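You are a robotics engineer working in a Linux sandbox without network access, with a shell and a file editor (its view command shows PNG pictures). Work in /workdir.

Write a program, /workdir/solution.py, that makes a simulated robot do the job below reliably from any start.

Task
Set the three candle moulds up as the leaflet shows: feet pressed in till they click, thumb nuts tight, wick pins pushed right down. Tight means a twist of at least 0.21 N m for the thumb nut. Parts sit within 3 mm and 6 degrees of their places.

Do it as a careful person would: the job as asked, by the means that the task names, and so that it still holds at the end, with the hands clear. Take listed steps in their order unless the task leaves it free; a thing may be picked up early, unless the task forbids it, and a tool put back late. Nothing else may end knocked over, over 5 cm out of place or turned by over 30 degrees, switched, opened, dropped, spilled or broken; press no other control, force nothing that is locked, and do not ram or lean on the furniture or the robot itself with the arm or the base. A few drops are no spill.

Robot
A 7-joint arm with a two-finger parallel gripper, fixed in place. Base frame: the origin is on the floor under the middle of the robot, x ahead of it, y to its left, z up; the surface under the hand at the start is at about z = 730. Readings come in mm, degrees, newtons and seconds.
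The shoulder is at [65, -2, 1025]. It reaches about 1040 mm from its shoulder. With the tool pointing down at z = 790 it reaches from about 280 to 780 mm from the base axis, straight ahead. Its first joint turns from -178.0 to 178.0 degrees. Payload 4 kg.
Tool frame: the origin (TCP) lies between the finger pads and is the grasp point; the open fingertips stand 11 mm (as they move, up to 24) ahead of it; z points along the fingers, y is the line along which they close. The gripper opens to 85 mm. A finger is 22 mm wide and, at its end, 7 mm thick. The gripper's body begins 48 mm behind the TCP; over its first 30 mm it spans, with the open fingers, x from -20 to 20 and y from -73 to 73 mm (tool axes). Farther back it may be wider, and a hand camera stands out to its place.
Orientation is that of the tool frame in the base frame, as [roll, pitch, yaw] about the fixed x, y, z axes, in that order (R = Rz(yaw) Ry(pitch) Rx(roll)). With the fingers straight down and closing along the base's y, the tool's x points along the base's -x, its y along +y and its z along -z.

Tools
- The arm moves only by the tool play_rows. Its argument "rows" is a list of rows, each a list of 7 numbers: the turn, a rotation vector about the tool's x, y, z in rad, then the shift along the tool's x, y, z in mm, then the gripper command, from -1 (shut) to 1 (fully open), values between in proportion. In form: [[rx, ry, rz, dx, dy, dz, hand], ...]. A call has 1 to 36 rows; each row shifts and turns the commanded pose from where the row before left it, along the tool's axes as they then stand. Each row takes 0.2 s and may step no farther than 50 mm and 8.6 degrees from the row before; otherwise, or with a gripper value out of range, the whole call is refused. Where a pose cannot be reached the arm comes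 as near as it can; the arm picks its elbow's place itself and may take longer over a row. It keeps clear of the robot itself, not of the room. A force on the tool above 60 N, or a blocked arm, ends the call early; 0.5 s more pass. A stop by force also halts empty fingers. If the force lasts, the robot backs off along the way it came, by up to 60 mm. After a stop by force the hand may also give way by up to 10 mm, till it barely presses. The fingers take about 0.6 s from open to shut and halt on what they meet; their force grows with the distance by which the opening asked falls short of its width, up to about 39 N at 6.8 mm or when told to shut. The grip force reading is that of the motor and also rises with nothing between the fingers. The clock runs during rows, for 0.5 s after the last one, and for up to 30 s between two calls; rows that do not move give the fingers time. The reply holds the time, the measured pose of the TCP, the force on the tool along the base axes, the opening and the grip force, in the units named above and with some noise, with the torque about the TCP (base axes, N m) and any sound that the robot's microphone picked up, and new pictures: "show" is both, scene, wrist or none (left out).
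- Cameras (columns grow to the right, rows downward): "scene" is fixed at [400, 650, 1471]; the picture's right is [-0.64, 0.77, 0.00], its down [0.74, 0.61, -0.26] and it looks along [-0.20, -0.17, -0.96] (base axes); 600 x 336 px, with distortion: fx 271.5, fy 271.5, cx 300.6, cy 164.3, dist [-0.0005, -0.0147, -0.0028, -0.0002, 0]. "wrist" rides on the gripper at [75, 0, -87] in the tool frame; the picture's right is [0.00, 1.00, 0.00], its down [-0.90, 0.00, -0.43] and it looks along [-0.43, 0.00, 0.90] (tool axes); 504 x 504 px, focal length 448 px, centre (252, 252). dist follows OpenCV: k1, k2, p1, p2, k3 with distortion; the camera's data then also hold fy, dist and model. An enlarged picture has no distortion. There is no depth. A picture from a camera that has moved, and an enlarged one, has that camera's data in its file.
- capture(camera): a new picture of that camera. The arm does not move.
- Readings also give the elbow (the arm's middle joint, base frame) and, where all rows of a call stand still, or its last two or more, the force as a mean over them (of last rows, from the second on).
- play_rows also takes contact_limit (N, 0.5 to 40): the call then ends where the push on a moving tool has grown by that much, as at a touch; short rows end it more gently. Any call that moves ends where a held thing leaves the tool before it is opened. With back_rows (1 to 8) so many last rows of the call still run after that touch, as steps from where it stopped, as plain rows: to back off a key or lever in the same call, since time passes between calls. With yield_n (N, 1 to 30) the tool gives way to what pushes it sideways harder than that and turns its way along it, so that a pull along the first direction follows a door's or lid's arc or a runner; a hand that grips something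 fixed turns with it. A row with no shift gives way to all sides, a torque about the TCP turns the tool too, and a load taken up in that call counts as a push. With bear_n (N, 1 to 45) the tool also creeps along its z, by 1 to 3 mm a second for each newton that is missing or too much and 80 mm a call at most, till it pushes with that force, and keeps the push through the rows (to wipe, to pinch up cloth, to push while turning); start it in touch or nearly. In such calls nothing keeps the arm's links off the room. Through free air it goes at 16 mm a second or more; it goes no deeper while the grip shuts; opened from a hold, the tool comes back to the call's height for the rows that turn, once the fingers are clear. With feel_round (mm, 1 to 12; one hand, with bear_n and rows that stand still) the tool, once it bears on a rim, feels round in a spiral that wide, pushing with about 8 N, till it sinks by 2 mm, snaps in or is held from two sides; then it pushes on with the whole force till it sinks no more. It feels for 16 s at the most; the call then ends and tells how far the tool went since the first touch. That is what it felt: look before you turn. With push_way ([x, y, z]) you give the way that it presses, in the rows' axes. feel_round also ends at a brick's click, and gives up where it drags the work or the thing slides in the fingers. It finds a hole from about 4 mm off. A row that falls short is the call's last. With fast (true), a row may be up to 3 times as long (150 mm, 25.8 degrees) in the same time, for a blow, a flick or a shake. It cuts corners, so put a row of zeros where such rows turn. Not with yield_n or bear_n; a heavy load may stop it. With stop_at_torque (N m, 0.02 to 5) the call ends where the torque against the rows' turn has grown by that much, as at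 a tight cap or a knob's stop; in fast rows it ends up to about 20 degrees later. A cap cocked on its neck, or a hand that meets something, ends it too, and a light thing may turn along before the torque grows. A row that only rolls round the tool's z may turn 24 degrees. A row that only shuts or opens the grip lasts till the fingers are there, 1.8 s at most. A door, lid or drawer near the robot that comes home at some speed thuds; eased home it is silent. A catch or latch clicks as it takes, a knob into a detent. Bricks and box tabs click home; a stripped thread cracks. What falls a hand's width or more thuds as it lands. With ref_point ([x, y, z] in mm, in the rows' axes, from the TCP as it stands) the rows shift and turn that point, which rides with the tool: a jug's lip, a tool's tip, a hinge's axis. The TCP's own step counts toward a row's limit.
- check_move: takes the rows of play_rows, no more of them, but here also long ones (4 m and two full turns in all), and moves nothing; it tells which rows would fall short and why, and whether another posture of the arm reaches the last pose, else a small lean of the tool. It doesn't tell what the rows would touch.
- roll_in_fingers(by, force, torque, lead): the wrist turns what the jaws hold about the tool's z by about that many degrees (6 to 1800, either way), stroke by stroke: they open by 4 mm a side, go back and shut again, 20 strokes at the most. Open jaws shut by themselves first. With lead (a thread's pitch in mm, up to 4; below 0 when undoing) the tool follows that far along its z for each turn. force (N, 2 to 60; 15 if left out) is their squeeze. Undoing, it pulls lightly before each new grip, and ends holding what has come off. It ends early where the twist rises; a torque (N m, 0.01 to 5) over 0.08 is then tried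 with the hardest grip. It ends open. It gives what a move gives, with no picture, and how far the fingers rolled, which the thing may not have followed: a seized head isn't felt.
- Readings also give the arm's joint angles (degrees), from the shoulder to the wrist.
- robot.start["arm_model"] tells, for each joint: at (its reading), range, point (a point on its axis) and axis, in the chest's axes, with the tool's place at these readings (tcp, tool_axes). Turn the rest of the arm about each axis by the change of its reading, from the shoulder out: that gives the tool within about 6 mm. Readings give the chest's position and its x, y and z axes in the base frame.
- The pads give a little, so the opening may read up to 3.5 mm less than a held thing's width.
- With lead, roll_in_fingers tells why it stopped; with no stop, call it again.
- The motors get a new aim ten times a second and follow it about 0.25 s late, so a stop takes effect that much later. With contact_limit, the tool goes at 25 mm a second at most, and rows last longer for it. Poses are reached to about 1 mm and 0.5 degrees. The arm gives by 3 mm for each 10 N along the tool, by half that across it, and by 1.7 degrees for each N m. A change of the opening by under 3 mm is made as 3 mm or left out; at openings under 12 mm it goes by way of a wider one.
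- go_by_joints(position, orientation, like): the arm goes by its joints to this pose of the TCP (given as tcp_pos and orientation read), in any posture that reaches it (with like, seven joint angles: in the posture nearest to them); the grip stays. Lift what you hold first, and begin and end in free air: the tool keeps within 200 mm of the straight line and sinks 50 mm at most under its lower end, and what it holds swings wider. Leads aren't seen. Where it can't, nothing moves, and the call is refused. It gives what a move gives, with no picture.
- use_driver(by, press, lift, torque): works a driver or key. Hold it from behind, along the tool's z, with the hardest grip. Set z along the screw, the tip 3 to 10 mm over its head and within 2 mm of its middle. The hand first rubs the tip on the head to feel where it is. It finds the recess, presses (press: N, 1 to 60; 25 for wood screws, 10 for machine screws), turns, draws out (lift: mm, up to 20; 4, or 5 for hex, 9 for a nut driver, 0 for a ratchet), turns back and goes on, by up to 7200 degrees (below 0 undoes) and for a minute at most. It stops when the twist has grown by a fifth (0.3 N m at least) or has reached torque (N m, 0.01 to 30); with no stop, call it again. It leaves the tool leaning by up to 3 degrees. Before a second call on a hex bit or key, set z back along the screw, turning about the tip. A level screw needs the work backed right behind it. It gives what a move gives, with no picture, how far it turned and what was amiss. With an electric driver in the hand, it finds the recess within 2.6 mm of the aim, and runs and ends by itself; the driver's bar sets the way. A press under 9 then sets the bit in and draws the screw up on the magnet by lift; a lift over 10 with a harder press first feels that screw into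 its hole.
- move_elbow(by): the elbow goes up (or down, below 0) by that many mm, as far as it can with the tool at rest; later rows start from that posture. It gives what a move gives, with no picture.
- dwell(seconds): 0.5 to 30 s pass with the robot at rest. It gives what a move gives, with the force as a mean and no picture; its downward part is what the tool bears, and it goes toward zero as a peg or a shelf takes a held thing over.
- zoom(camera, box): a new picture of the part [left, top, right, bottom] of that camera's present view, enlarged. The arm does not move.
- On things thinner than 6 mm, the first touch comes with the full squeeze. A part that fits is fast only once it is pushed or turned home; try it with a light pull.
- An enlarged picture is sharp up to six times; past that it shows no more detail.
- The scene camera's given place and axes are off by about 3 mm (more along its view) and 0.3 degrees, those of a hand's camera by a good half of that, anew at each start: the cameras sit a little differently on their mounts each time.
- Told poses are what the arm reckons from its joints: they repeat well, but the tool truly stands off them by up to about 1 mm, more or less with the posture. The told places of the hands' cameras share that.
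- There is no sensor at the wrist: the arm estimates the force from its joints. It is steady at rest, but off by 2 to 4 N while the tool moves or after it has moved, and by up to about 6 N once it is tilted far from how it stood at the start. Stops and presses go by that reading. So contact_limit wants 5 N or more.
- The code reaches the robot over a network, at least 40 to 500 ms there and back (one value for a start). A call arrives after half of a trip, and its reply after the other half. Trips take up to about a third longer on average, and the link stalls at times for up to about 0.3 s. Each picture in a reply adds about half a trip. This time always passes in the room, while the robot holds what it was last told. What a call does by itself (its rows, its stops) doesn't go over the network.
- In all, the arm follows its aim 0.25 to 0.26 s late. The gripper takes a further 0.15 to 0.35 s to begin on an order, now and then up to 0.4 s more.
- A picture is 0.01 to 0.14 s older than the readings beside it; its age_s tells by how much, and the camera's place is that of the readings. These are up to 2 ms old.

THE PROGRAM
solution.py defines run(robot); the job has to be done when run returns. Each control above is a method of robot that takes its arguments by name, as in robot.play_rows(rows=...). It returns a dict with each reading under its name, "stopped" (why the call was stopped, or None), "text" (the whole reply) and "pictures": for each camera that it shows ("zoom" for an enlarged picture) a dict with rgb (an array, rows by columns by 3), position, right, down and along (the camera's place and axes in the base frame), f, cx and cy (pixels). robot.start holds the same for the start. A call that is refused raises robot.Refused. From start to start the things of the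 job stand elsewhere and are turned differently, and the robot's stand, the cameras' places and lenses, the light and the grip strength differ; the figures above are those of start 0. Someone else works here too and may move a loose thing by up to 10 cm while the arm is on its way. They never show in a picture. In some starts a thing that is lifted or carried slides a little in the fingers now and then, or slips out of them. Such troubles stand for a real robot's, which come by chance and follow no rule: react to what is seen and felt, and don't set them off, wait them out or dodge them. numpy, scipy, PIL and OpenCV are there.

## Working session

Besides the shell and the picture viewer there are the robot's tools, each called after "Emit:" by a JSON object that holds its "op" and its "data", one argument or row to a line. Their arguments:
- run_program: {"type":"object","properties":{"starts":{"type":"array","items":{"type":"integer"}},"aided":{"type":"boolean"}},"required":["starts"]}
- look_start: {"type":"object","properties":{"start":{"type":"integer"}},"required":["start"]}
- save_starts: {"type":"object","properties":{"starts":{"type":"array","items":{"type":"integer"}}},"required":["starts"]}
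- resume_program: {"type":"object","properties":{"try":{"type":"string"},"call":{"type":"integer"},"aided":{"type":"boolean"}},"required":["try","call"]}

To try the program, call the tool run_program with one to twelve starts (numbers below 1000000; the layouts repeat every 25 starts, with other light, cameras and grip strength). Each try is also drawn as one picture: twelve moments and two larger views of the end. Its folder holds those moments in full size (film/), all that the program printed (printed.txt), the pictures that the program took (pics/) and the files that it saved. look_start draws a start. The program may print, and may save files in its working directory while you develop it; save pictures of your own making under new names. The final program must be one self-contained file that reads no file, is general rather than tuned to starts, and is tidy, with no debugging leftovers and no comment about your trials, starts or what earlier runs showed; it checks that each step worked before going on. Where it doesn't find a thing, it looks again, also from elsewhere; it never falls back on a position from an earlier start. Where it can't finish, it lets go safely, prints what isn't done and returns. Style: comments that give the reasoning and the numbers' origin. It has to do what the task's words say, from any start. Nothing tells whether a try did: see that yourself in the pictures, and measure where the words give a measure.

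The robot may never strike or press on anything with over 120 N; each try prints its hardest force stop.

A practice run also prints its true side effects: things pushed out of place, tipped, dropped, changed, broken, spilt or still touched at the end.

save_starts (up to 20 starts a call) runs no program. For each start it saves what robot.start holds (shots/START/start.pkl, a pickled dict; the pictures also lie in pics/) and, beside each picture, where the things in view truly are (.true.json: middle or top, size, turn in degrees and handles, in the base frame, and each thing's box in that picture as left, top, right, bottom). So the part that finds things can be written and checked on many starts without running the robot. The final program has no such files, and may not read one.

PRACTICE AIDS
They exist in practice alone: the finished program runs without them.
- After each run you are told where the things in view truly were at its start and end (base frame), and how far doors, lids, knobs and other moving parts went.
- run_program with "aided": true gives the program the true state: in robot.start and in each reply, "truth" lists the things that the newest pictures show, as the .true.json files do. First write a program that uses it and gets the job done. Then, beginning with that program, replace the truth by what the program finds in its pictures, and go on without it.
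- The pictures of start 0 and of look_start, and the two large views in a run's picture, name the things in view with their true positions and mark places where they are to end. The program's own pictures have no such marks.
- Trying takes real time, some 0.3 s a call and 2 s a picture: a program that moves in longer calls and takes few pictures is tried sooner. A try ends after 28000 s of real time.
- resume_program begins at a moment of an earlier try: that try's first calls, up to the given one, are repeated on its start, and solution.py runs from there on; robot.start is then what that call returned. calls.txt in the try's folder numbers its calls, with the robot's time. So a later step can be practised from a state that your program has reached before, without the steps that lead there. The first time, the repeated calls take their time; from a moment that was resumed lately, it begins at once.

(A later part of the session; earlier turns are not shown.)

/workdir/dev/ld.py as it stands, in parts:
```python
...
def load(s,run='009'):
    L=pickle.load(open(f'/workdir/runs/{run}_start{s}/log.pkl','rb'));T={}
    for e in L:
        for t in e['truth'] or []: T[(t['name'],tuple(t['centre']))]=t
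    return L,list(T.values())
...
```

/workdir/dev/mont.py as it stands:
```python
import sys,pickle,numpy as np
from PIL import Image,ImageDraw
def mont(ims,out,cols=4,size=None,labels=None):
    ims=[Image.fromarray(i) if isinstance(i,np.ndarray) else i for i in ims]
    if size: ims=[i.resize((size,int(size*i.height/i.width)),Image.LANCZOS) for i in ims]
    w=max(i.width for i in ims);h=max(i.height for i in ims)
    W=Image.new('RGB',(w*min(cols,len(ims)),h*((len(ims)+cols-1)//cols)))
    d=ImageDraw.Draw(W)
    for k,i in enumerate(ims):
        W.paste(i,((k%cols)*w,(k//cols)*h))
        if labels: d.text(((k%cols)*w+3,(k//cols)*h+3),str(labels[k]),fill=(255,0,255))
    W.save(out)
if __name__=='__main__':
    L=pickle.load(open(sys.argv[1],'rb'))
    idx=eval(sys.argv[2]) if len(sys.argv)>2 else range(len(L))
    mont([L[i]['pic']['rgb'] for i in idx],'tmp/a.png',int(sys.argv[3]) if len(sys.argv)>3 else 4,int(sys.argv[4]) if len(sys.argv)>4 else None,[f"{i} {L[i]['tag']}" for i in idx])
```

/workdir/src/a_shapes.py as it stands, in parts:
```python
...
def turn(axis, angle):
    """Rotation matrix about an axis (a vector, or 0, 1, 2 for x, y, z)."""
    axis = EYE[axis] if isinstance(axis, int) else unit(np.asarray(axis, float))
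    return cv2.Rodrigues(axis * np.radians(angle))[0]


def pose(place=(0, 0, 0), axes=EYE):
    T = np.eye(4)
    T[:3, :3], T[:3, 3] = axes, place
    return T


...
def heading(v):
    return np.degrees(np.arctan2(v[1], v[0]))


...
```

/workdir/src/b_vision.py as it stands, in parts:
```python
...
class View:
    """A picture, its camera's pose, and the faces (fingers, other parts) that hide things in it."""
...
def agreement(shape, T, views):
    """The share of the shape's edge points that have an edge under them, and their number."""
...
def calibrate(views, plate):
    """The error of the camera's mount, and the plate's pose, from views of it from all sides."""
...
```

```bash
cd /workdir && ls . src dev runs && cat src/a_shapes.py
```

```text
.:
dev
pics
runs
shots
solution.py
src
start0
survey.py
tmp

dev:
core0.py
e1.py
e2.py
e3.py
e4.py
e5.py
geo.py
geo2.py
ld.py
lib0.py
lib1.py
mont.py

runs:
002_start1
004_start4
005_start10
006_start10
007_start19
008_start10
009_start0
009_start1
009_start14
009_start16
009_start17
009_start18
009_start2
009_start20
009_start22
009_start4
009_start5
009_start9

src:
a_shapes.py
b_vision.py
"""Sets up the candle mould set as its leaflet shows: feet, tubes, bridge, thumb nuts, wick pins.

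Every part has a known shape, whose edges are fitted to pictures of the hand's camera. A part is
measured where it lies, again in the fingers, and its place is measured just before it goes in.
Parts that lie on their side, lean, or are too far off for an upright hand are first stood on a
free spot of the board. Units are mm, degrees and newtons; a pose is a 4 x 4 matrix in the base
frame.
"""
import itertools

import cv2
import numpy as np
from scipy import ndimage
from scipy.spatial.transform import Rotation

# ------------------------------------------------------------------------------------------------
# Poses
# ------------------------------------------------------------------------------------------------

UP = np.array([0.0, 0.0, 1.0])
EYE = np.eye(3)
DOWN = np.diag([1.0, -1.0, -1.0])   # the tool pointing down, its camera on the +x side


def unit(v):
    return v / np.maximum(np.linalg.norm(v, axis=-1, keepdims=True), 1e-9)


def wrap(angle):
    return (angle + 180) % 360 - 180


def turn(axis, angle):
    """Rotation matrix about an axis (a vector, or 0, 1, 2 for x, y, z)."""
    axis = EYE[axis] if isinstance(axis, int) else unit(np.asarray(axis, float))
    return cv2.Rodrigues(axis * np.radians(angle))[0]


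def pose(place=(0, 0, 0), axes=EYE):
    T = np.eye(4)
    T[:3, :3], T[:3, 3] = axes, place
    return T


def inverse(T):
    return pose(-T[:3, :3].T @ T[:3, 3], T[:3, :3].T)


def apply(T, points):
    return np.asarray(points) @ T[:3, :3].T + T[:3, 3]


def shifted(T, by):
    return pose(T[:3, 3] + by, T[:3, :3])


def turned(T, R, about):
    return pose(R @ (T[:3, 3] - about) + about, R @ T[:3, :3])


def angle_between(a, b):
    return np.degrees(np.arccos(np.clip(unit(a) @ unit(b), -1, 1)))


def turn_between(A, B):
    return np.degrees(np.arccos(np.clip((np.trace(A[:3, :3].T @ B[:3, :3]) - 1) / 2, -1, 1)))


def heading(v):
    return np.degrees(np.arctan2(v[1], v[0]))


def swing(a, b):
    """The smallest rotation that takes direction a to direction b."""
    axis = np.cross(a, b)
    return turn(axis if np.linalg.norm(axis) > 1e-9 else 0, angle_between(a, b))


# ------------------------------------------------------------------------------------------------
# Shapes. All sizes were measured in enlarged pictures of the parts, to about 0.2 mm. A shape's
# origin is the middle of its underside, as it stands in the finished set.
# ------------------------------------------------------------------------------------------------

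TABLE_Z = 730.0
BOARD_THICK = 9.0
BOARD_HALF = np.array([290.0, 170.0])
PLATE_HALF = np.array([137.0, 39.8])
PLATE_THICK = 12.0
SEAT_HIGH = 6.0
FLANGE_HIGH = 17.0
FOOT_HIGH = 28.0
TUBE_LONG = 80.0
POST_X = 124.0
POST_TOP = 140.3
BRIDGE_THICK = 14.0
BRIDGE_Z = PLATE_THICK + FLANGE_HIGH + TUBE_LONG    # the bridge lies on the tubes
NUT_HIGH = 16.0
PIN_ROD = 100.0
PIN_LONG = 121.0
HOLDER_HIGH = 40.0
ROUND = 32                                          # sides that stand for a circle

# For each mould: its sides, half its flange's width, and its seat's place along the plate.
MOULDS = {"square": (4, 24.5, -75.0), "round": (ROUND, 27.0, 0.0), "six-sided": (6, 26.5, 75.0)}


def lathe(sides, profile, creases=(), ribs=(), x=0.0, stretch=(1, 1)):
    """Faces and edges of a many-sided body with this profile of (half width, height) pairs.

    The rings listed in creases, and the corners along the stretches listed in ribs, always show
    in a picture. Other edges have too little contrast, and count only where they form an outline.
    """
    a = 2 * np.pi * (np.arange(sides) + (0.5 if sides == 4 else 0)) / sides
    ring = np.c_[np.cos(a), np.sin(a)] / np.cos(np.pi / sides) * stretch
    V = np.array([np.c_[ring * r + [x, 0], np.full(sides, z)] for r, z in profile])
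    W = np.roll(V, -1, axis=1)
    faces = np.stack([V[:-1], W[:-1], W[1:], V[1:]], axis=2)
    N = unit(np.cross(faces[:, :, 2] - faces[:, :, 0], faces[:, :, 3] - faces[:, :, 1]))
    edges = [(V[i, k], W[i, k], N[i - 1, k], N[i, k], i in creases)
             for i in range(1, len(profile) - 1) for k in range(sides)]
    edges += [(V[i, k], V[i + 1, k], N[i, k - 1], N[i, k], i in ribs and sides <= 6)
              for i in range(len(profile) - 1) for k in range(sides)]
    return faces.reshape(-1, 4, 3), [e for e in edges if e[2] @ e[3] < 0.9999]


def block(half, high, **marks):
    return lathe(4, [(0, 0), (1, 0), (1, high), (0, high)], stretch=half, **marks)


def hole(radius, x, z, side):
    """The mouth of a hole in a face at height z that looks up (side 1) or down (side -1)."""
    profile = [(radius + 0.1, z), (radius, z), (radius, z - 0.1 * side)][::side]
    return lathe(16, profile, creases=[1], x=x)


class Shape:
    """Faces that hide things, points along the edges, and a cloud of points on the surface."""

    def __init__(self, pieces, gap=2.0):
        self.faces = np.concatenate([faces for faces, _ in pieces])
        a, b, n1, n2, crease = map(np.array, zip(*[e for _, edges in pieces for e in edges]))
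        counts = np.maximum(1, np.round(np.linalg.norm(b - a, axis=1) / gap)).astype(int)
        i = np.repeat(np.arange(len(a)), counts)
        t = np.concatenate([(np.arange(n) + 0.5) / n for n in counts])
        self.points = a[i] + t[:, None] * (b - a)[i]
        self.tangents, self.crease = unit(b - a)[i], crease[i]
        self.normals = n1[i], n2[i]
        corners = self.faces.reshape(-1, 3)
        self.low, self.high = corners.min(axis=0), corners.max(axis=0)
        self.middle = (self.low + self.high) / 2
        self.radius = np.linalg.norm(corners - self.middle, axis=1).max()
        cloud = np.r_[corners, self.points]
        self.cloud = cloud[np.unique(np.round(cloud / 3), axis=0, return_index=True)[1]]


def foot_shape(sides, r):
    spigot = r - 6.5
    return Shape([lathe(sides, [(0, 0), (r - 0.8, 0), (r, 0.8), (r, FLANGE_HIGH),
                                (spigot, FLANGE_HIGH), (spigot, 23.9), (spigot - 2.5, FOOT_HIGH),
                                (12, FOOT_HIGH), (2.55, 16.6), (2.55, 0), (3, 0)],
                        creases=[3, 4, 6, 7, 8, 9], ribs=[2])])


def tube_shape(sides, r):
    outer, inner = r - 3, r - 6
    return Shape([lathe(sides, [(inner, 1), (inner, 0), (outer, 0), (outer, TUBE_LONG),
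                                (inner, TUBE_LONG), (inner, 1)], creases=[1, 2, 3, 4], ribs=[2])])


def plate_shape():
    z, top = PLATE_THICK, PLATE_THICK + SEAT_HIGH
    seats = [lathe(sides, [(r + 4, z), (r + 3.6, z), (r + 3.6, top), (r + 3.1, top),
                           (r + 0.6, top - 2.3), (r + 0.6, z), (r, z)], creases=[1, 5], x=x)
             for sides, r, x in MOULDS.values()]
    posts = [lathe(16, [(3.85, z), (3.85, POST_TOP - 0.9), (3, POST_TOP), (0, POST_TOP)],
                   creases=[2], x=x) for x in (-POST_X, POST_X)]
    return Shape(seats + posts + [block(PLATE_HALF, z - 0.5)], gap=3)


def bridge_shape():
    holes = [(4.25, -POST_X), (4.25, POST_X)] + [(2.1, x) for _, _, x in MOULDS.values()]
    return Shape([block((137.5, 12), BRIDGE_THICK, creases=[1, 2])]
                 + [hole(r, x, z, side) for r, x in holes
                    for z, side in ((BRIDGE_THICK, 1), (0, -1))], gap=3)


PLATE = plate_shape()
BRIDGE = bridge_shape()
BOARD = Shape([block(BOARD_HALF, BOARD_THICK)], gap=8)
HOLDER = Shape([block((85, 15), HOLDER_HIGH)], gap=3)
NUT = Shape([lathe(12, [(4.4, 1), (4.4, 0), (8.2, 0), (8.2, 5.8), (14.5, 5.8), (14.5, 15),
                        (13.5, NUT_HIGH), (4.4, NUT_HIGH), (4.4, 1)], creases=[1, 2, 6, 7])],
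            gap=1.5)
PIN = Shape([lathe(24, [(0, 0), (1.9, 0), (1.9, PIN_ROD), (5.8, PIN_ROD), (7.4, 101),
                        (7.4, 116.5), (5, PIN_LONG), (0, PIN_LONG)], creases=[6])])
```

```bash
cd /workdir && cat src/b_vision.py && cat dev/ld.py && cat dev/lib0.py dev/lib1.py
```

```text
# ------------------------------------------------------------------------------------------------
# Fitting a shape to pictures
# ------------------------------------------------------------------------------------------------

class View:
    """A picture, its camera's pose, and the faces (fingers, other parts) that hide things in it."""

    def __init__(self, picture, hand=np.zeros((0, 4, 3))):
        self.rgb = picture["rgb"]
        self.f = picture["f"]
        self.centre = np.array([picture["cx"], picture["cy"]]) - 0.5    # counted in pixel middles
        u, _, vt = np.linalg.svd(np.c_[picture["right"], picture["down"], picture["along"]])
        self.told = self.camera = pose(picture["position"], u @ vt)
        self.hand = self.cover = hand
        self.smooth = cv2.GaussianBlur(self.rgb.astype(np.float32), (0, 0), 0.8)
        self.fields = {}

    @property
    def eye(self):
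        return self.camera[:3, 3]

    def project(self, points):
        q = (points - self.eye) @ self.camera[:3, :3]
        return q[..., :2] / np.maximum(q[..., 2:], 1.0) * self.f + self.centre

    def contains(self, pixels, border=3):
        size = np.array(self.rgb.shape[1::-1])
        return ((pixels >= border) & (pixels <= size - 1 - border)).all(axis=-1)

    def scale(self, point):
        """Pixels per mm at this point."""
        return self.f / max((point - self.eye) @ self.camera[:3, 2], 1.0)

    def direction_field(self, blur):
        """The edges' direction as (cos, sin) of its double angle, near length 1 on a clear edge."""
        if blur not in self.fields:
            image = np.sqrt(self.smooth) * 16       # evens out contrast between light and shade
            gx, gy = (cv2.Sobel(image, -1, *d, scale=1 / 8) for d in ((1, 0), (0, 1)))
            weight = 1 / ((gx * gx + gy * gy).sum(axis=2) + 5.0 ** 2)   # grain stays well below 5
            field = np.dstack([(gx * gx - gy * gy).sum(axis=2), 2 * (gx * gy).sum(axis=2)])
            self.fields[blur] = cv2.GaussianBlur(field * weight[..., None], (0, 0), blur)
        return self.fields[blur]


def sample(image, pixels):
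    """The image's values at a 2D array of pixel places; zero outside it."""
    return cv2.remap(image, pixels.astype(np.float32), None, cv2.INTER_LINEAR)


def hidden(points, eye, faces):
    """Which points lie at least half a millimetre behind one of these convex faces."""
    faces = (faces - eye).astype(np.float32)
    normals = np.cross(faces[:, 2] - faces[:, 0], faces[:, 3] - faces[:, 1])
    depths = (normals * faces[:, 0]).sum(axis=1)
    front = depths < 0
    if not front.any() or not len(points):
        return np.zeros(len(points), bool)
    faces, rays = faces[front], (points - eye).astype(np.float32)
    rays *= 1 - 0.5 / np.linalg.norm(rays, axis=1, keepdims=True)
    behind = rays @ normals[front].T < depths[front]
    for k in range(4):
        behind &= rays @ np.cross(faces[:, k], faces[:, (k + 1) % 4]).T <= 0
    return behind.any(axis=1)


def outline(shape, T, view, clip=True):
    """The edge points that the view should show: their indices, pixels, and normals in it."""
    eye = apply(inverse(T), view.eye)
    a, b = (((eye - shape.points) * n).sum(axis=1) > 0 for n in shape.normals)
    i = np.flatnonzero(np.where(shape.crease, a | b, a != b))
    if clip:
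        i = i[view.contains(view.project(apply(T, shape.points[i])))]
        i = i[~hidden(apply(T, shape.points[i]), view.eye, view.cover)]
    i = i[~hidden(shape.points[i], eye, shape.faces)]
    pixels = view.project(apply(T, shape.points[i]))
    along = view.project(apply(T, shape.points[i] + 0.1 * shape.tangents[i])) - pixels
    # Edges that run toward the camera crowd into a few pixels and would count many times over.
    keep = np.linalg.norm(along, axis=1) > 0.025 * view.scale(apply(T, shape.middle))
    return i[keep], pixels[keep], unit(along[keep])[:, ::-1] * [1, -1]


def edge_offsets(view, pixels, normals, reach):
    """For each pixel, how far along its normal a clear edge lies; nan where there is none."""
    steps = np.arange(-reach - 2, reach + 3)
    line = pixels[:, None] + steps[None, :, None] * normals[:, None]
    aside = normals[:, None, ::-1] * [1.5, -1.5]
    left, middle, right = (sample(view.smooth, line + k * aside) for k in (-1, 0, 1))
    profile = (left + middle + right) / 3
    slope = np.linalg.norm(profile[:, 2:] - profile[:, :-2], axis=2) / 2
    slant = np.linalg.norm(right - left, axis=2)[:, 2:-2] / 3
    before, here, after = slope[:, :-2], slope[:, 1:-1], slope[:, 2:]
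    # An edge is a peak of the slope above the grain, and runs within 30 degrees of the model's.
    peak = (here >= before) & (here > after) & (here > 2.0) & (slant < 0.6 * here + 0.5)
    merit = peak * np.minimum(here, 7.0) * np.exp(-1.5 * (steps[2:-2] / reach) ** 2)
    rows, best = np.arange(len(pixels)), merit.argmax(axis=1)
    before, here, after = before[rows, best], here[rows, best], after[rows, best]
    offsets = steps[best + 2] + 0.5 * (before - after) / np.minimum(before - 2 * here + after, -1e-6)
    return np.where(merit[rows, best] > 0, offsets, np.nan)


def edge_equations(shape, T, view, reach, about):
    """Each matched edge point's miss in mm, and how a small shift and turn would close it.

    Returns the rows, the misses, their weights, and how many points the view should show.
    """
    i, pixels, normals = outline(shape, T, view)
    if not len(i):
        return np.zeros((0, 6)), np.zeros(0), np.zeros(0), 0
    scale = view.scale(apply(T, shape.middle))
    reach = max(2, round(reach * scale))
    offsets = edge_offsets(view, pixels, normals, reach)
    ok = np.isfinite(offsets)
    points, normals = apply(T, shape.points[i[ok]]), normals[ok]
    across = np.c_[normals, -((pixels[ok] - view.centre) * normals).sum(axis=1) / view.f]
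    across = across @ view.camera[:3, :3].T
    scales = view.f / ((points - view.eye) @ view.camera[:3, 2])
    # A point is good to about 0.7 px, but its neighbours share part of its error.
    weights = 1 / ((1.5 / scales) ** 2 + 0.3 ** 2) / (1 + (offsets[ok] / (0.35 * reach)) ** 2)
    rows = np.c_[across, np.cross(points - about, across)]
    return rows, offsets[ok] / scales, weights, len(i)


def agreement(shape, T, views):
    """The share of the shape's edge points that have an edge under them, and their number."""
    hits = count = 0
    for view in views:
        _, pixels, normals = outline(shape, T, view)
        if len(pixels):
            slack = max(1.0, 0.4 * view.scale(apply(T, shape.middle)))
            hits += (abs(edge_offsets(view, pixels, normals, int(slack) + 1)) < slack).sum()
            count += len(pixels)
    return hits / max(count, 1), count


FREE = (8, 8, 8, 15, 15, 15)            # how far a guess may be off: along and about x, y, z
FLAT = (8, 8, 0.01, 0.01, 0.01, 15)     # the same for a thing that stands on a known surface


def fit(shape, T, views, doubt=FREE, reaches=(3, 3, 2, 1.5, 1, 0.7, 0.7), axes=EYE, about=None):
    """Moves the pose T till the shape's edges lie on those in the views.

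    doubt is given in these axes, for turns about this point of the shape. reaches is how far
    from the model, in mm, each round looks for edges.
    """
    about = shape.middle if about is None else about
    frame = np.kron(np.eye(2), axes)
    prior = frame @ np.diag(1 / np.r_[doubt[:3], np.radians(doubt[3:])] ** 2) @ frame.T
    moved = np.zeros(6)
    for reach in reaches:
        pivot = apply(T, about)
        found = [edge_equations(shape, T, view, reach, pivot)[:3] for view in views]
        rows, misses, weights = map(np.concatenate, zip(*found))
        step = np.linalg.solve(rows.T @ (rows * weights[:, None]) + prior,
                               rows.T @ (weights * misses) - prior @ moved)
        moved += step
        T = shifted(turned(T, cv2.Rodrigues(step[3:])[0], pivot), step[:3])
    return T


def sweep(shape, T, views, shifts, blur, most=90):
    """How well the edges' directions agree with the shape at T, for each of many shifts of it."""
    total, count = np.zeros(len(shifts)), np.zeros(len(shifts))
    for view in views:
        i, pixels, normals = outline(shape, T, view, clip=False)
        some = np.linspace(0, len(i) - 1, min(most, len(i))).astype(int)
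        points, pixels, (nx, ny) = apply(T, shape.points[i[some]]), pixels[some], normals[some].T
        q = ((points - view.eye) @ view.camera[:3, :3]).astype(np.float32)
        q = q + (shifts @ view.camera[:3, :3]).astype(np.float32)[:, None]
        at = q[..., :2] * (view.f / np.maximum(q[..., 2:], 1)) + view.centre.astype(np.float32)
        field = sample(view.direction_field(blur), at)
        total += field[..., 0] @ (nx * nx - ny * ny) + field[..., 1] @ (2 * nx * ny)
        # Points outside the picture count a little against a place, so that a scrap can't win.
        count += 0.4 * len(points) + 0.6 * (field[..., 0] != 0).sum(axis=1)
    return total / np.maximum(count, 1)


def grid(half, step):
    """Level shifts that fill a square."""
    line = np.arange(-half, half + 0.01, step)
    return np.array([(x, y, 0.0) for x in line for y in line])


def calibrate(views, plate):
    """The error of the camera's mount, and the plate's pose, from views of it from all sides."""
    mount, moved = np.eye(4), np.zeros(6)
    # The mount is off by about 2 mm and 0.2 degrees; the plate lies level.
    prior = np.diag(1 / np.r_[[2.0] * 3, [0.004] * 3, [9.0] * 3, 1e-4, 1e-4, 0.1] ** 2)
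    for reach in (3, 3, 2, 2, 1.5, 1, 0.7, 0.7):
        matrix, vector = prior.copy(), -prior @ np.r_[moved, np.zeros(6)]
        for view in views:
            rows, misses, weights, _ = edge_equations(PLATE, plate, view, reach, plate[:3, 3])
            spin = rows[:, 3:] + np.cross(plate[:3, 3] - view.eye, rows[:, :3])
            R = view.camera[:3, :3]
            rows = np.c_[-rows[:, :3] @ R, -spin @ R, rows]
            matrix += rows.T @ (rows * weights[:, None])
            vector += rows.T @ (weights * misses)
        step = np.linalg.solve(matrix, vector)
        moved += step[:6]
        mount = mount @ pose(step[:3], cv2.Rodrigues(step[3:6])[0])
        plate = shifted(turned(plate, cv2.Rodrigues(step[9:])[0], plate[:3, 3]), step[6:9])
        for view in views:
            view.camera = view.told @ mount
    return mount, plate
import sys,pickle,glob,time;sys.path.insert(0,'/workdir/dev')
from mont import mont
src=''.join(open(f).read() for f in sorted(glob.glob('/workdir/src/*.py')))
exec(compile(src,'src','exec'))
np.set_printoptions(precision=2,suppress=True,linewidth=180)
def load(s,run='009'):
    L=pickle.load(open(f'/workdir/runs/{run}_start{s}/log.pkl','rb'));T={}
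    for e in L:
        for t in e['truth'] or []: T[(t['name'],tuple(t['centre']))]=t
    return L,list(T.values())
def draw(v,items,k=1):
    im=cv2.resize(v.rgb,None,fx=k,fy=k,interpolation=cv2.INTER_CUBIC)
    for sh,T in items:
        for p in outline(sh,T,v)[1]:
            cv2.circle(im,tuple(np.round(((p+.5)*k-.5)*16).astype(int)),10,(255,0,255),-1,cv2.LINE_AA,4)
    return im
import numpy as np, pickle
from scipy.spatial.transform import Rotation as Rot
CAM_P=np.array([75.,0,-87]); CAM_A=np.array([-0.43,0,0.9028])
def down(psi,pitch=0,roll=0):
    c,s=np.cos(np.radians(psi)),np.sin(np.radians(psi))
    R=np.array([[c,s,0],[s,-c,0],[0,0,-1.]])
    return R@Rot.from_euler('y',pitch,degrees=True).as_matrix()@Rot.from_euler('x',roll,degrees=True).as_matrix()
def wrap(a): return (a+180)%360-180
class Arm:
    def __init__(s,robot):
        s.r=robot; s.g=1.0; s.take(robot.start); s.log=[]
    def take(s,r):
        s.last=r
        if 'tcp_pos' in r:
            s.p=np.array(r['tcp_pos']); s.R=Rot.from_euler('xyz',r['orientation'],degrees=True).as_matrix()
            s.q=r['joint angles']; s.w=r['gripper_width']; s.f=np.array(r['wrist_force'])
        return r
    def rows(s,poses):
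        out=[];p,R=s.p,s.R
        for P,Q in poses:
            out.append([*Rot.from_matrix(R.T@Q).as_rotvec(),*(R.T@(P-p)),s.g]); p,R=P,Q
        return [[float(v) for v in r] for r in out]
    def move(s,p,R=None,step=40,**kw):
        p=np.array(p,float); R=s.R if R is None else R
        def rel(p,R):
            return wrap(np.degrees(np.arctan2(R[1,1],R[0,1])-np.arctan2(p[1],p[0]))+90)
        az=lambda p:np.degrees(np.arctan2(p[1],p[0]))
        r0=rel(s.p,s.R); r0=s.q[6]+wrap(r0-s.q[6]); r1=rel(p,R)
        d=r1+az(p)-r0-az(s.p)
        Z=lambda a:Rot.from_euler('z',a,degrees=True).as_matrix()
        rv=Rot.from_matrix(s.R.T@Z(-d)@R).as_rotvec()
        n=int(max(1,np.ceil(np.linalg.norm(p-s.p)/step),np.ceil((abs(d)+np.degrees(np.linalg.norm(rv)))/8)))
        poses=[(s.p+(p-s.p)*t,Z(d*t)@s.R@Rot.from_rotvec(rv*t).as_matrix()) for t in np.arange(1,n+1)/n]
        while poses:
            r=s.take(s.r.play_rows(rows=s.rows(poses[:36]),**kw)); poses=poses[36:]
            if r['stopped']: print('STOP',r['stopped']); break
        return r
    def grip(s,w):
        s.g=float(np.clip(w/42.5-1,-1,1)); return s.take(s.r.play_rows(rows=[[0,0,0,0,0,0,s.g]]))
    def aim(s,target,dist,R):
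        s.move(np.array(target)-R@(CAM_P+dist*CAM_A),R)
    def shot(s,tag,box=None):
        r=s.r.zoom(camera='wrist',box=box) if box else s.r.capture(camera='wrist')
        pic=r['pictures']['zoom' if box else 'wrist']
        s.log.append(dict(tag=tag,pic=pic,p=s.p,R=s.R,w=s.w,truth=r.get('truth')))
        return r
    def save(s): pickle.dump(s.log,open('log.pkl','wb'))
    def say(s,t=''):
        r=s.last; print(t,{k:r.get(k) for k in('clock','tcp_pos','orientation','wrist_force','moment','gripper_width','grip_force','stopped')}, [l for l in r['text'].split('\n') if l.split(':')[0] not in('clock','tcp_pos','orientation','wrist_force','moment','gripper_width','grip_force','joint angles','elbow','chest position','chest axes')])
class Arm(Arm):
    def __init__(s,robot):
        super().__init__(robot); s.cp,s.cR=s.p,s.R
    def rows(s,poses):
        out=[]
        for P,Q in poses:
            out.append([*Rot.from_matrix(s.cR.T@Q).as_rotvec(),*(s.cR.T@(P-s.cp)),s.g]); s.cp,s.cR=P,Q
        return [[float(v) for v in r] for r in out]
    def sync(s): s.cp,s.cR=s.p,s.R
    def go(s,p,R=None,tol=0.4,tries=4):
        R=s.cR if R is None else R
        s.move(p,R)
        for i in range(tries):
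            if np.linalg.norm(s.p-p)<tol and np.degrees(Rot.from_matrix(R.T@s.R).magnitude())<.3: break
            s.sync(); s.move(p,R)
        s.cp,s.cR=np.array(p,float),R
    def shift(s,v,n=1,still=0,**kw):
        d=s.cR.T@np.array(v,float)/n; s.cp=s.cp+v
        return s.take(s.r.play_rows(rows=[[0,0,0,*map(float,d),s.g]]*n+[[0,0,0,0,0,0,s.g]]*still,**kw))
    def say(s,t=''):
        r=s.last; print(t,r['tcp_pos'],r['orientation'],'F',r['wrist_force'],'M',r['moment'],'w',r['gripper_width'],r['grip_force'],r['stopped'], [l for l in r['text'].split('\n') if l.split(':')[0] not in('clock','tcp_pos','orientation','wrist_force','moment','gripper_width','grip_force','joint angles','elbow','chest position','chest axes') and 'joints allow' not in l])
    def truth(s,name):
        r=s.shot(name); print('   truth',[(t['centre'],t['yaw'],t['tilt']) for t in r['truth'] if name in t['name']])
def tip(w): return np.sqrt(57.5**2-(w/2-5.5)**2)-33
```

```bash
cd /workdir && cat survey.py && python - <<'E'
import json,glob
f=sorted(glob.glob('shots/10/pics/*.true.json'))
print(f)
d=json.load(open(f[0]))
for t in (d if isinstance(d,list) else d.get('things',d)): print(t)
E
cat dev/e4.py dev/e5.py; cat dev/mont.py
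```

```text
import json,pickle,sys,numpy as np
for s in range(int(sys.argv[1]),int(sys.argv[2])):
    T={}
    for c in('scene','wrist'):
        for t in json.load(open(f'shots/{s}/pics/000_{c}.true.json'))['things']:
            T[(t['name'],tuple(t.get('centre',[0])))]=t
    st=pickle.load(open(f'shots/{s}/start.pkl','rb'))
    sc=st['pictures']['scene']
    print('==',s,st['tcp_pos'],'cam',sc['position'],sc['along'],sc['f'])
    out=[]
    for k in sorted(T):
        t=T[k]
        if 'size' not in t: out.append(str(t)); continue
        n=t['name'].replace('mould ','').replace('six-sided','hex').replace('square','sq').replace('thumb ','').replace('wick ','')
        out.append(f"{n} {[int(v) for v in t['centre']]} y{int(t['yaw'])}"+(f" TILT{t['tilt']}" if t['tilt']>1 else ''))
    print('    '+'; '.join(out))
['shots/10/pics/000_scene.true.json', 'shots/10/pics/000_wrist.true.json']
{'name': 'square mould tube', 'centre': [660.0, 156.0, 779.0], 'size': [43.0, 43.0, 80.0], 'yaw': 160.0, 'tilt': 0, 'foot_top_z': [739.0, 819.0], 'box': [407, 190, 430, 224]}
{'name': 'wick pin', 'centre': [654.0, 430.0, 799.0], 'size': [15.0, 15.0, 121.0], 'yaw': -90.0, 'tilt': 1, 'foot_top_z': [739.0, 860.0], 'box': [399, 139, 406, 159]}
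{'name': 'round mould tube', 'centre': [403.0, 183.0, 779.0], 'size': [46.0, 46.0, 80.0], 'yaw': -102.0, 'tilt': 0, 'foot_top_z': [739.0, 819.0], 'box': [322, 179, 339, 209]}
{'name': 'wick pin', 'centre': [654.0, 371.0, 799.0], 'size': [15.0, 15.0, 121.0], 'yaw': -90.0, 'tilt': 1, 'foot_top_z': [739.0, 860.0], 'box': [403, 147, 409, 168]}
{'name': 'six-sided mould tube', 'centre': [538.0, 123.0, 779.0], 'size': [54.0, 47.0, 80.0], 'yaw': 139.0, 'tilt': 0, 'foot_top_z': [739.0, 819.0], 'box': [366, 194, 388, 228]}
{'name': 'wick pin', 'centre': [654.0, 309.0, 799.0], 'size': [15.0, 15.0, 121.0], 'yaw': -90.0, 'tilt': 1, 'foot_top_z': [739.0, 860.0], 'box': [406, 155, 414, 177]}
{'name': 'wick bridge', 'centre': [448.0, 370.0, 746.0], 'size': [275.0, 24.0, 14.0], 'yaw': -90.0, 'tilt': 0, 'foot_top_z': [739.0, 753.0], 'box': [340, 151, 348, 196]}
{'name': 'square mould foot', 'centre': [504.0, 630.0, 753.0], 'size': [49.0, 49.0, 28.0], 'yaw': -33.0, 'tilt': 0, 'foot_top_z': [739.0, 767.0], 'box': [348, 134, 364, 145]}
{'name': 'round mould foot', 'centre': [617.0, 577.0, 753.0], 'size': [52.0, 52.0, 28.0], 'yaw': -139.0, 'tilt': 0, 'foot_top_z': [739.0, 767.0], 'box': [377, 141, 391, 152]}
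{'name': 'six-sided mould foot', 'centre': [376.0, 569.0, 753.0], 'size': [61.0, 53.0, 28.0], 'yaw': 57.0, 'tilt': 0, 'foot_top_z': [739.0, 767.0], 'box': [320, 139, 334, 149]}
{'name': 'thumb nut', 'centre': [381.0, 411.0, 747.0], 'size': [29.0, 29.0, 16.0], 'yaw': 139.0, 'tilt': 0, 'foot_top_z': [739.0, 755.0], 'box': [323, 161, 331, 167]}
{'name': 'thumb nut', 'centre': [353.0, 238.0, 747.0], 'size': [29.0, 29.0, 16.0], 'yaw': -84.0, 'tilt': 0, 'foot_top_z': [739.0, 755.0], 'box': [311, 186, 320, 194]}
{'name': 'mould base plate', 'centre': [550.0, 370.0, 809.0], 'size': [275.0, 80.0, 140.0], 'yaw': -90.0, 'tilt': 0, 'foot_top_z': [739.0, 879.0], 'box': [359, 125, 388, 199]}
{'name': 'candle mould board', 'centre': [520.0, 370.0, 754.0], 'size': [580.0, 340.0, 49.0], 'yaw': -90.0, 'tilt': 0, 'foot_top_z': [730.0, 779.0], 'box': [309, 137, 433, 239]}
def run(robot):
    a=Arm(robot); sc=robot.start['pictures']['scene']
    P=np.array([430,-20,1000.]); v=P+[0,0,80]-sc['position']; el=np.degrees(np.arctan2(-v[2],v[1]))
    a.go([450,100,1050],tol=5)
    out=[]
    for psi,w in((0,85),(0,30),(90,85),(90,50),(90,25),(-90,50)):
        R=Rot.from_euler('x',-el,degrees=True).as_matrix()@down(psi)
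        a.go(P,R,tol=3); a.grip(w)
        c=a.p-a.R[:,2]*110-sc['position']; u=sc['cx']+sc['f']*(c@sc['right'])/(c@sc['along']); vv=sc['cy']+sc['f']*(c@sc['down'])/(c@sc['along'])
        r=robot.zoom(camera='scene',box=[int(u-75),int(vv-85),int(u+75),int(vv+85)])
        a.log.append(dict(tag=f'{psi} {w}',pic=r['pictures']['zoom'],p=a.p,R=a.R,w=a.w)); print(a.q)
    a.save()
def run(robot):
    a=Arm(robot)
    a.move(a.p*[1,1,0]+[0,0,1080])
    az=np.degrees(np.arctan2(a.p[1],a.p[0]))
    def over(c,h=1190):
        az=np.degrees(np.arctan2(c[1],c[0]-60)); R=down(az,25.4); cam=np.array([c[0],c[1],h])
        W=cam-R@CAM_P-309.5*R[:,2]-[60,0,1025]; r=np.hypot(*W[:2]); m=np.sqrt(720**2-W[2]**2)
        if r>m: cam[:2]-=W[:2]/r*(r-m)
        a.move(cam-R@CAM_P,R)
        if 'reach' in a.last['text']: a.say()
    P=None
    for d in (0,25,-25,50,-50,75):
        over(600*np.array([np.cos(np.radians(az+d)),np.sin(np.radians(az+d))])); r=a.shot('sweep')
        t=[t for t in r['truth'] if t['name']=='mould base plate']
        if t: P=t[0]; break
    c=np.array(P['centre'][:2]); y=np.radians(P['yaw']); ex=np.array([np.cos(y),np.sin(y)]); ey=np.array([-ex[1],ex[0]])
    for u,v in ((-300,-130),(-100,-130),(100,-130),(300,-130),(300,110),(100,110),(-100,110),(-300,110)):
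        over(c+ex*u+ey*v); a.shot('survey')
    az=np.degrees(np.arctan2(c[1],c[0]-60))
    a.move([*(c-60*ey),1010],down(az-135))
    for k in (-135,-45,45,135):
        a.move([*c,915],down(az+k)); a.shot('cal')
    a.log.append(dict(tag='scene',pic=robot.start['pictures']['scene'],truth=robot.start['truth']))
    a.save()
import sys,pickle,numpy as np
from PIL import Image,ImageDraw
def mont(ims,out,cols=4,size=None,labels=None):
    ims=[Image.fromarray(i) if isinstance(i,np.ndarray) else i for i in ims]
    if size: ims=[i.resize((size,int(size*i.height/i.width)),Image.LANCZOS) for i in ims]
    w=max(i.width for i in ims);h=max(i.height for i in ims)
    W=Image.new('RGB',(w*min(cols,len(ims)),h*((len(ims)+cols-1)//cols)))
    d=ImageDraw.Draw(W)
    for k,i in enumerate(ims):
        W.paste(i,((k%cols)*w,(k//cols)*h))
        if labels: d.text(((k%cols)*w+3,(k//cols)*h+3),str(labels[k]),fill=(255,0,255))
    W.save(out)
if __name__=='__main__':
    L=pickle.load(open(sys.argv[1],'rb'))
    idx=eval(sys.argv[2]) if len(sys.argv)>2 else range(len(L))
    mont([L[i]['pic']['rgb'] for i in idx],'tmp/a.png',int(sys.argv[3]) if len(sys.argv)>3 else 4,int(sys.argv[4]) if len(sys.argv)>4 else None,[f"{i} {L[i]['tag']}" for i in idx])
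```

View /workdir/start0/pics/000_scene.png

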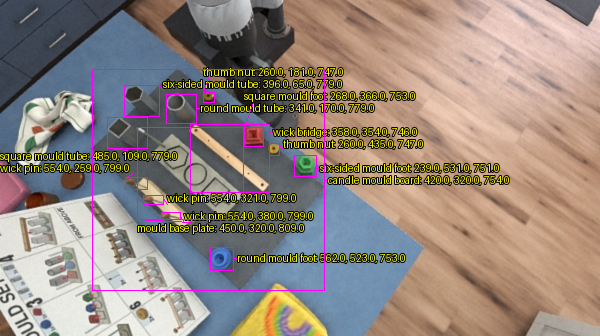

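```bash
cd /workdir && cat > dev/t1.py <<'E'
exec(open('dev/ld.py').read())
for s in (0,1,2,4,5,9,14,16,17,18,20,22):
    L,T=load(s)
    t=[t for t in T if t['name']=='mould base plate'][0]
    P=pose([*t['centre'][:2],739],turn(2,t['yaw']))
    vs=[View(e['pic']) for e in L if e['tag'] in('survey','cal')]
    t0=time.time()
    P=fit(PLATE,P,vs,doubt=(8,8,3,.01,.01,5))
    m,P2=calibrate(vs,P)
    print(s,t['centre'],t['yaw'],P2[:3,3],round(heading(P2[:3,0]),2),'mount',m[:3,3],Rotation.from_matrix(m[:3,:3]).as_rotvec(degrees=True),'agree',np.array([agreement(PLATE,P2,[v])[0] for v in vs]),round(time.time()-t0,1))
E
python dev/t1.py
```

```text
0 [450.0, 320.0, 809.0] -90.0 [449.49 319.24 738.91] -89.98 mount [0.78 0.   0.11] [ 0.15 -0.15 -0.28] agree [0.21 0.74 0.84 0.79 0.27 0.86 0.87 0.68 0.99 0.91 0.97 0.94] 0.4
1 [500.0, 370.0, 809.0] -90.0 [500.57 370.07 738.49] -89.97 mount [ 0.65 -0.02 -2.2 ] [-0.04  0.11  0.06] agree [0.09 0.74 0.85 0.82 0.31 0.85 0.84 0.81 0.99 0.82 0.97 0.92] 0.4
2 [450.0, 370.0, 809.0] -90.0 [449.68 369.21 739.3 ] -90.05 mount [0.27 0.25 0.41] [ 0.14 -0.07  0.08] agree [0.09 0.69 0.84 0.82 0.41 0.84 0.86 0.71 0.98 0.89 0.98 0.87] 0.4
4 [450.0, 420.0, 809.0] -90.0 [448.19 419.26 737.87] -89.96 mount [-0.39 -0.07 -0.98] [ 0.07 -0.04 -0.16] agree [0.16 0.66 0.84 0.79 0.69 0.83 0.86 0.87 0.98 0.91 0.96 0.93] 0.4
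5 [450.0, 320.0, 809.0] -90.0 [450.48 318.53 738.3 ] -90.12 mount [ 0.51 -0.07 -2.76] [ 0.19  0.04 -0.03] agree [0.14 0.75 0.85 0.82 0.28 0.87 0.86 0.76 0.99 0.87 0.97 0.93] 0.4
9 [450.0, 370.0, 809.0] -90.0 [448.11 369.37 737.62] -89.94 mount [0.2  0.5  0.46] [ 0.11 -0.11  0.12] agree [0.07 0.69 0.78 0.79 0.35 0.84 0.84 0.69 0.86 0.86 0.98 0.86] 0.4
14 [450.0, 370.0, 809.0] -90.0 [449.28 369.58 738.66] -89.99 mount [-0.28 -1.17  1.11] [ 0.08 -0.06  0.15] agree [0.1  0.69 0.84 0.83 0.45 0.83 0.86 0.71 0.99 0.88 0.97 0.93] 0.4
16 [550.0, 220.0, 809.0] -90.0 [550.82 220.08 738.75] -89.97 mount [-1.11  0.03 -3.69] [ 0.01 -0.02  0.24] agree [0.31 0.84 0.86 0.8  0.13 0.74 0.84 0.64 0.98 0.86 0.98 0.88] 0.4
17 [600.0, 70.0, 809.0] -90.0 [599.29  70.77 737.58] -89.96 mount [-0.06  1.46 -1.59] [ 0.19  0.18 -0.15] agree [0.76 0.84 0.84 0.76 0.51 0.7  0.69 0.66 0.96 0.8  0.98 0.88] 0.4
18 [500.0, 420.0, 809.0] -90.0 [500.28 418.86 738.47] -90.07 mount [ 0.32 -0.73 -0.09] [-0.05  0.05 -0.05] agree [0.18 0.72 0.84 0.81 0.63 0.83 0.84 0.9  0.95 0.84 0.98 0.9 ] 0.4
20 [330.0, 500.0, 809.0] 0.0 [329.7  500.05 739.23] -0.03 mount [-0.02  0.17  1.32] [-0.1  -0.14 -0.03] agree [0.62 0.84 0.83 0.34 0.77 0.91 0.81 0.17 0.91 0.98 0.87 0.98] 0.4
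22 [600.0, 70.0, 809.0] -90.0 [600.28  69.27 739.23] -89.96 mount [-1.21  1.16  2.36] [-0.04  0.02 -0.06] agree [0.54 0.59 0.85 0.67 0.45 0.57 0.67 0.6  0.96 0.78 0.93 0.84] 0.4
```

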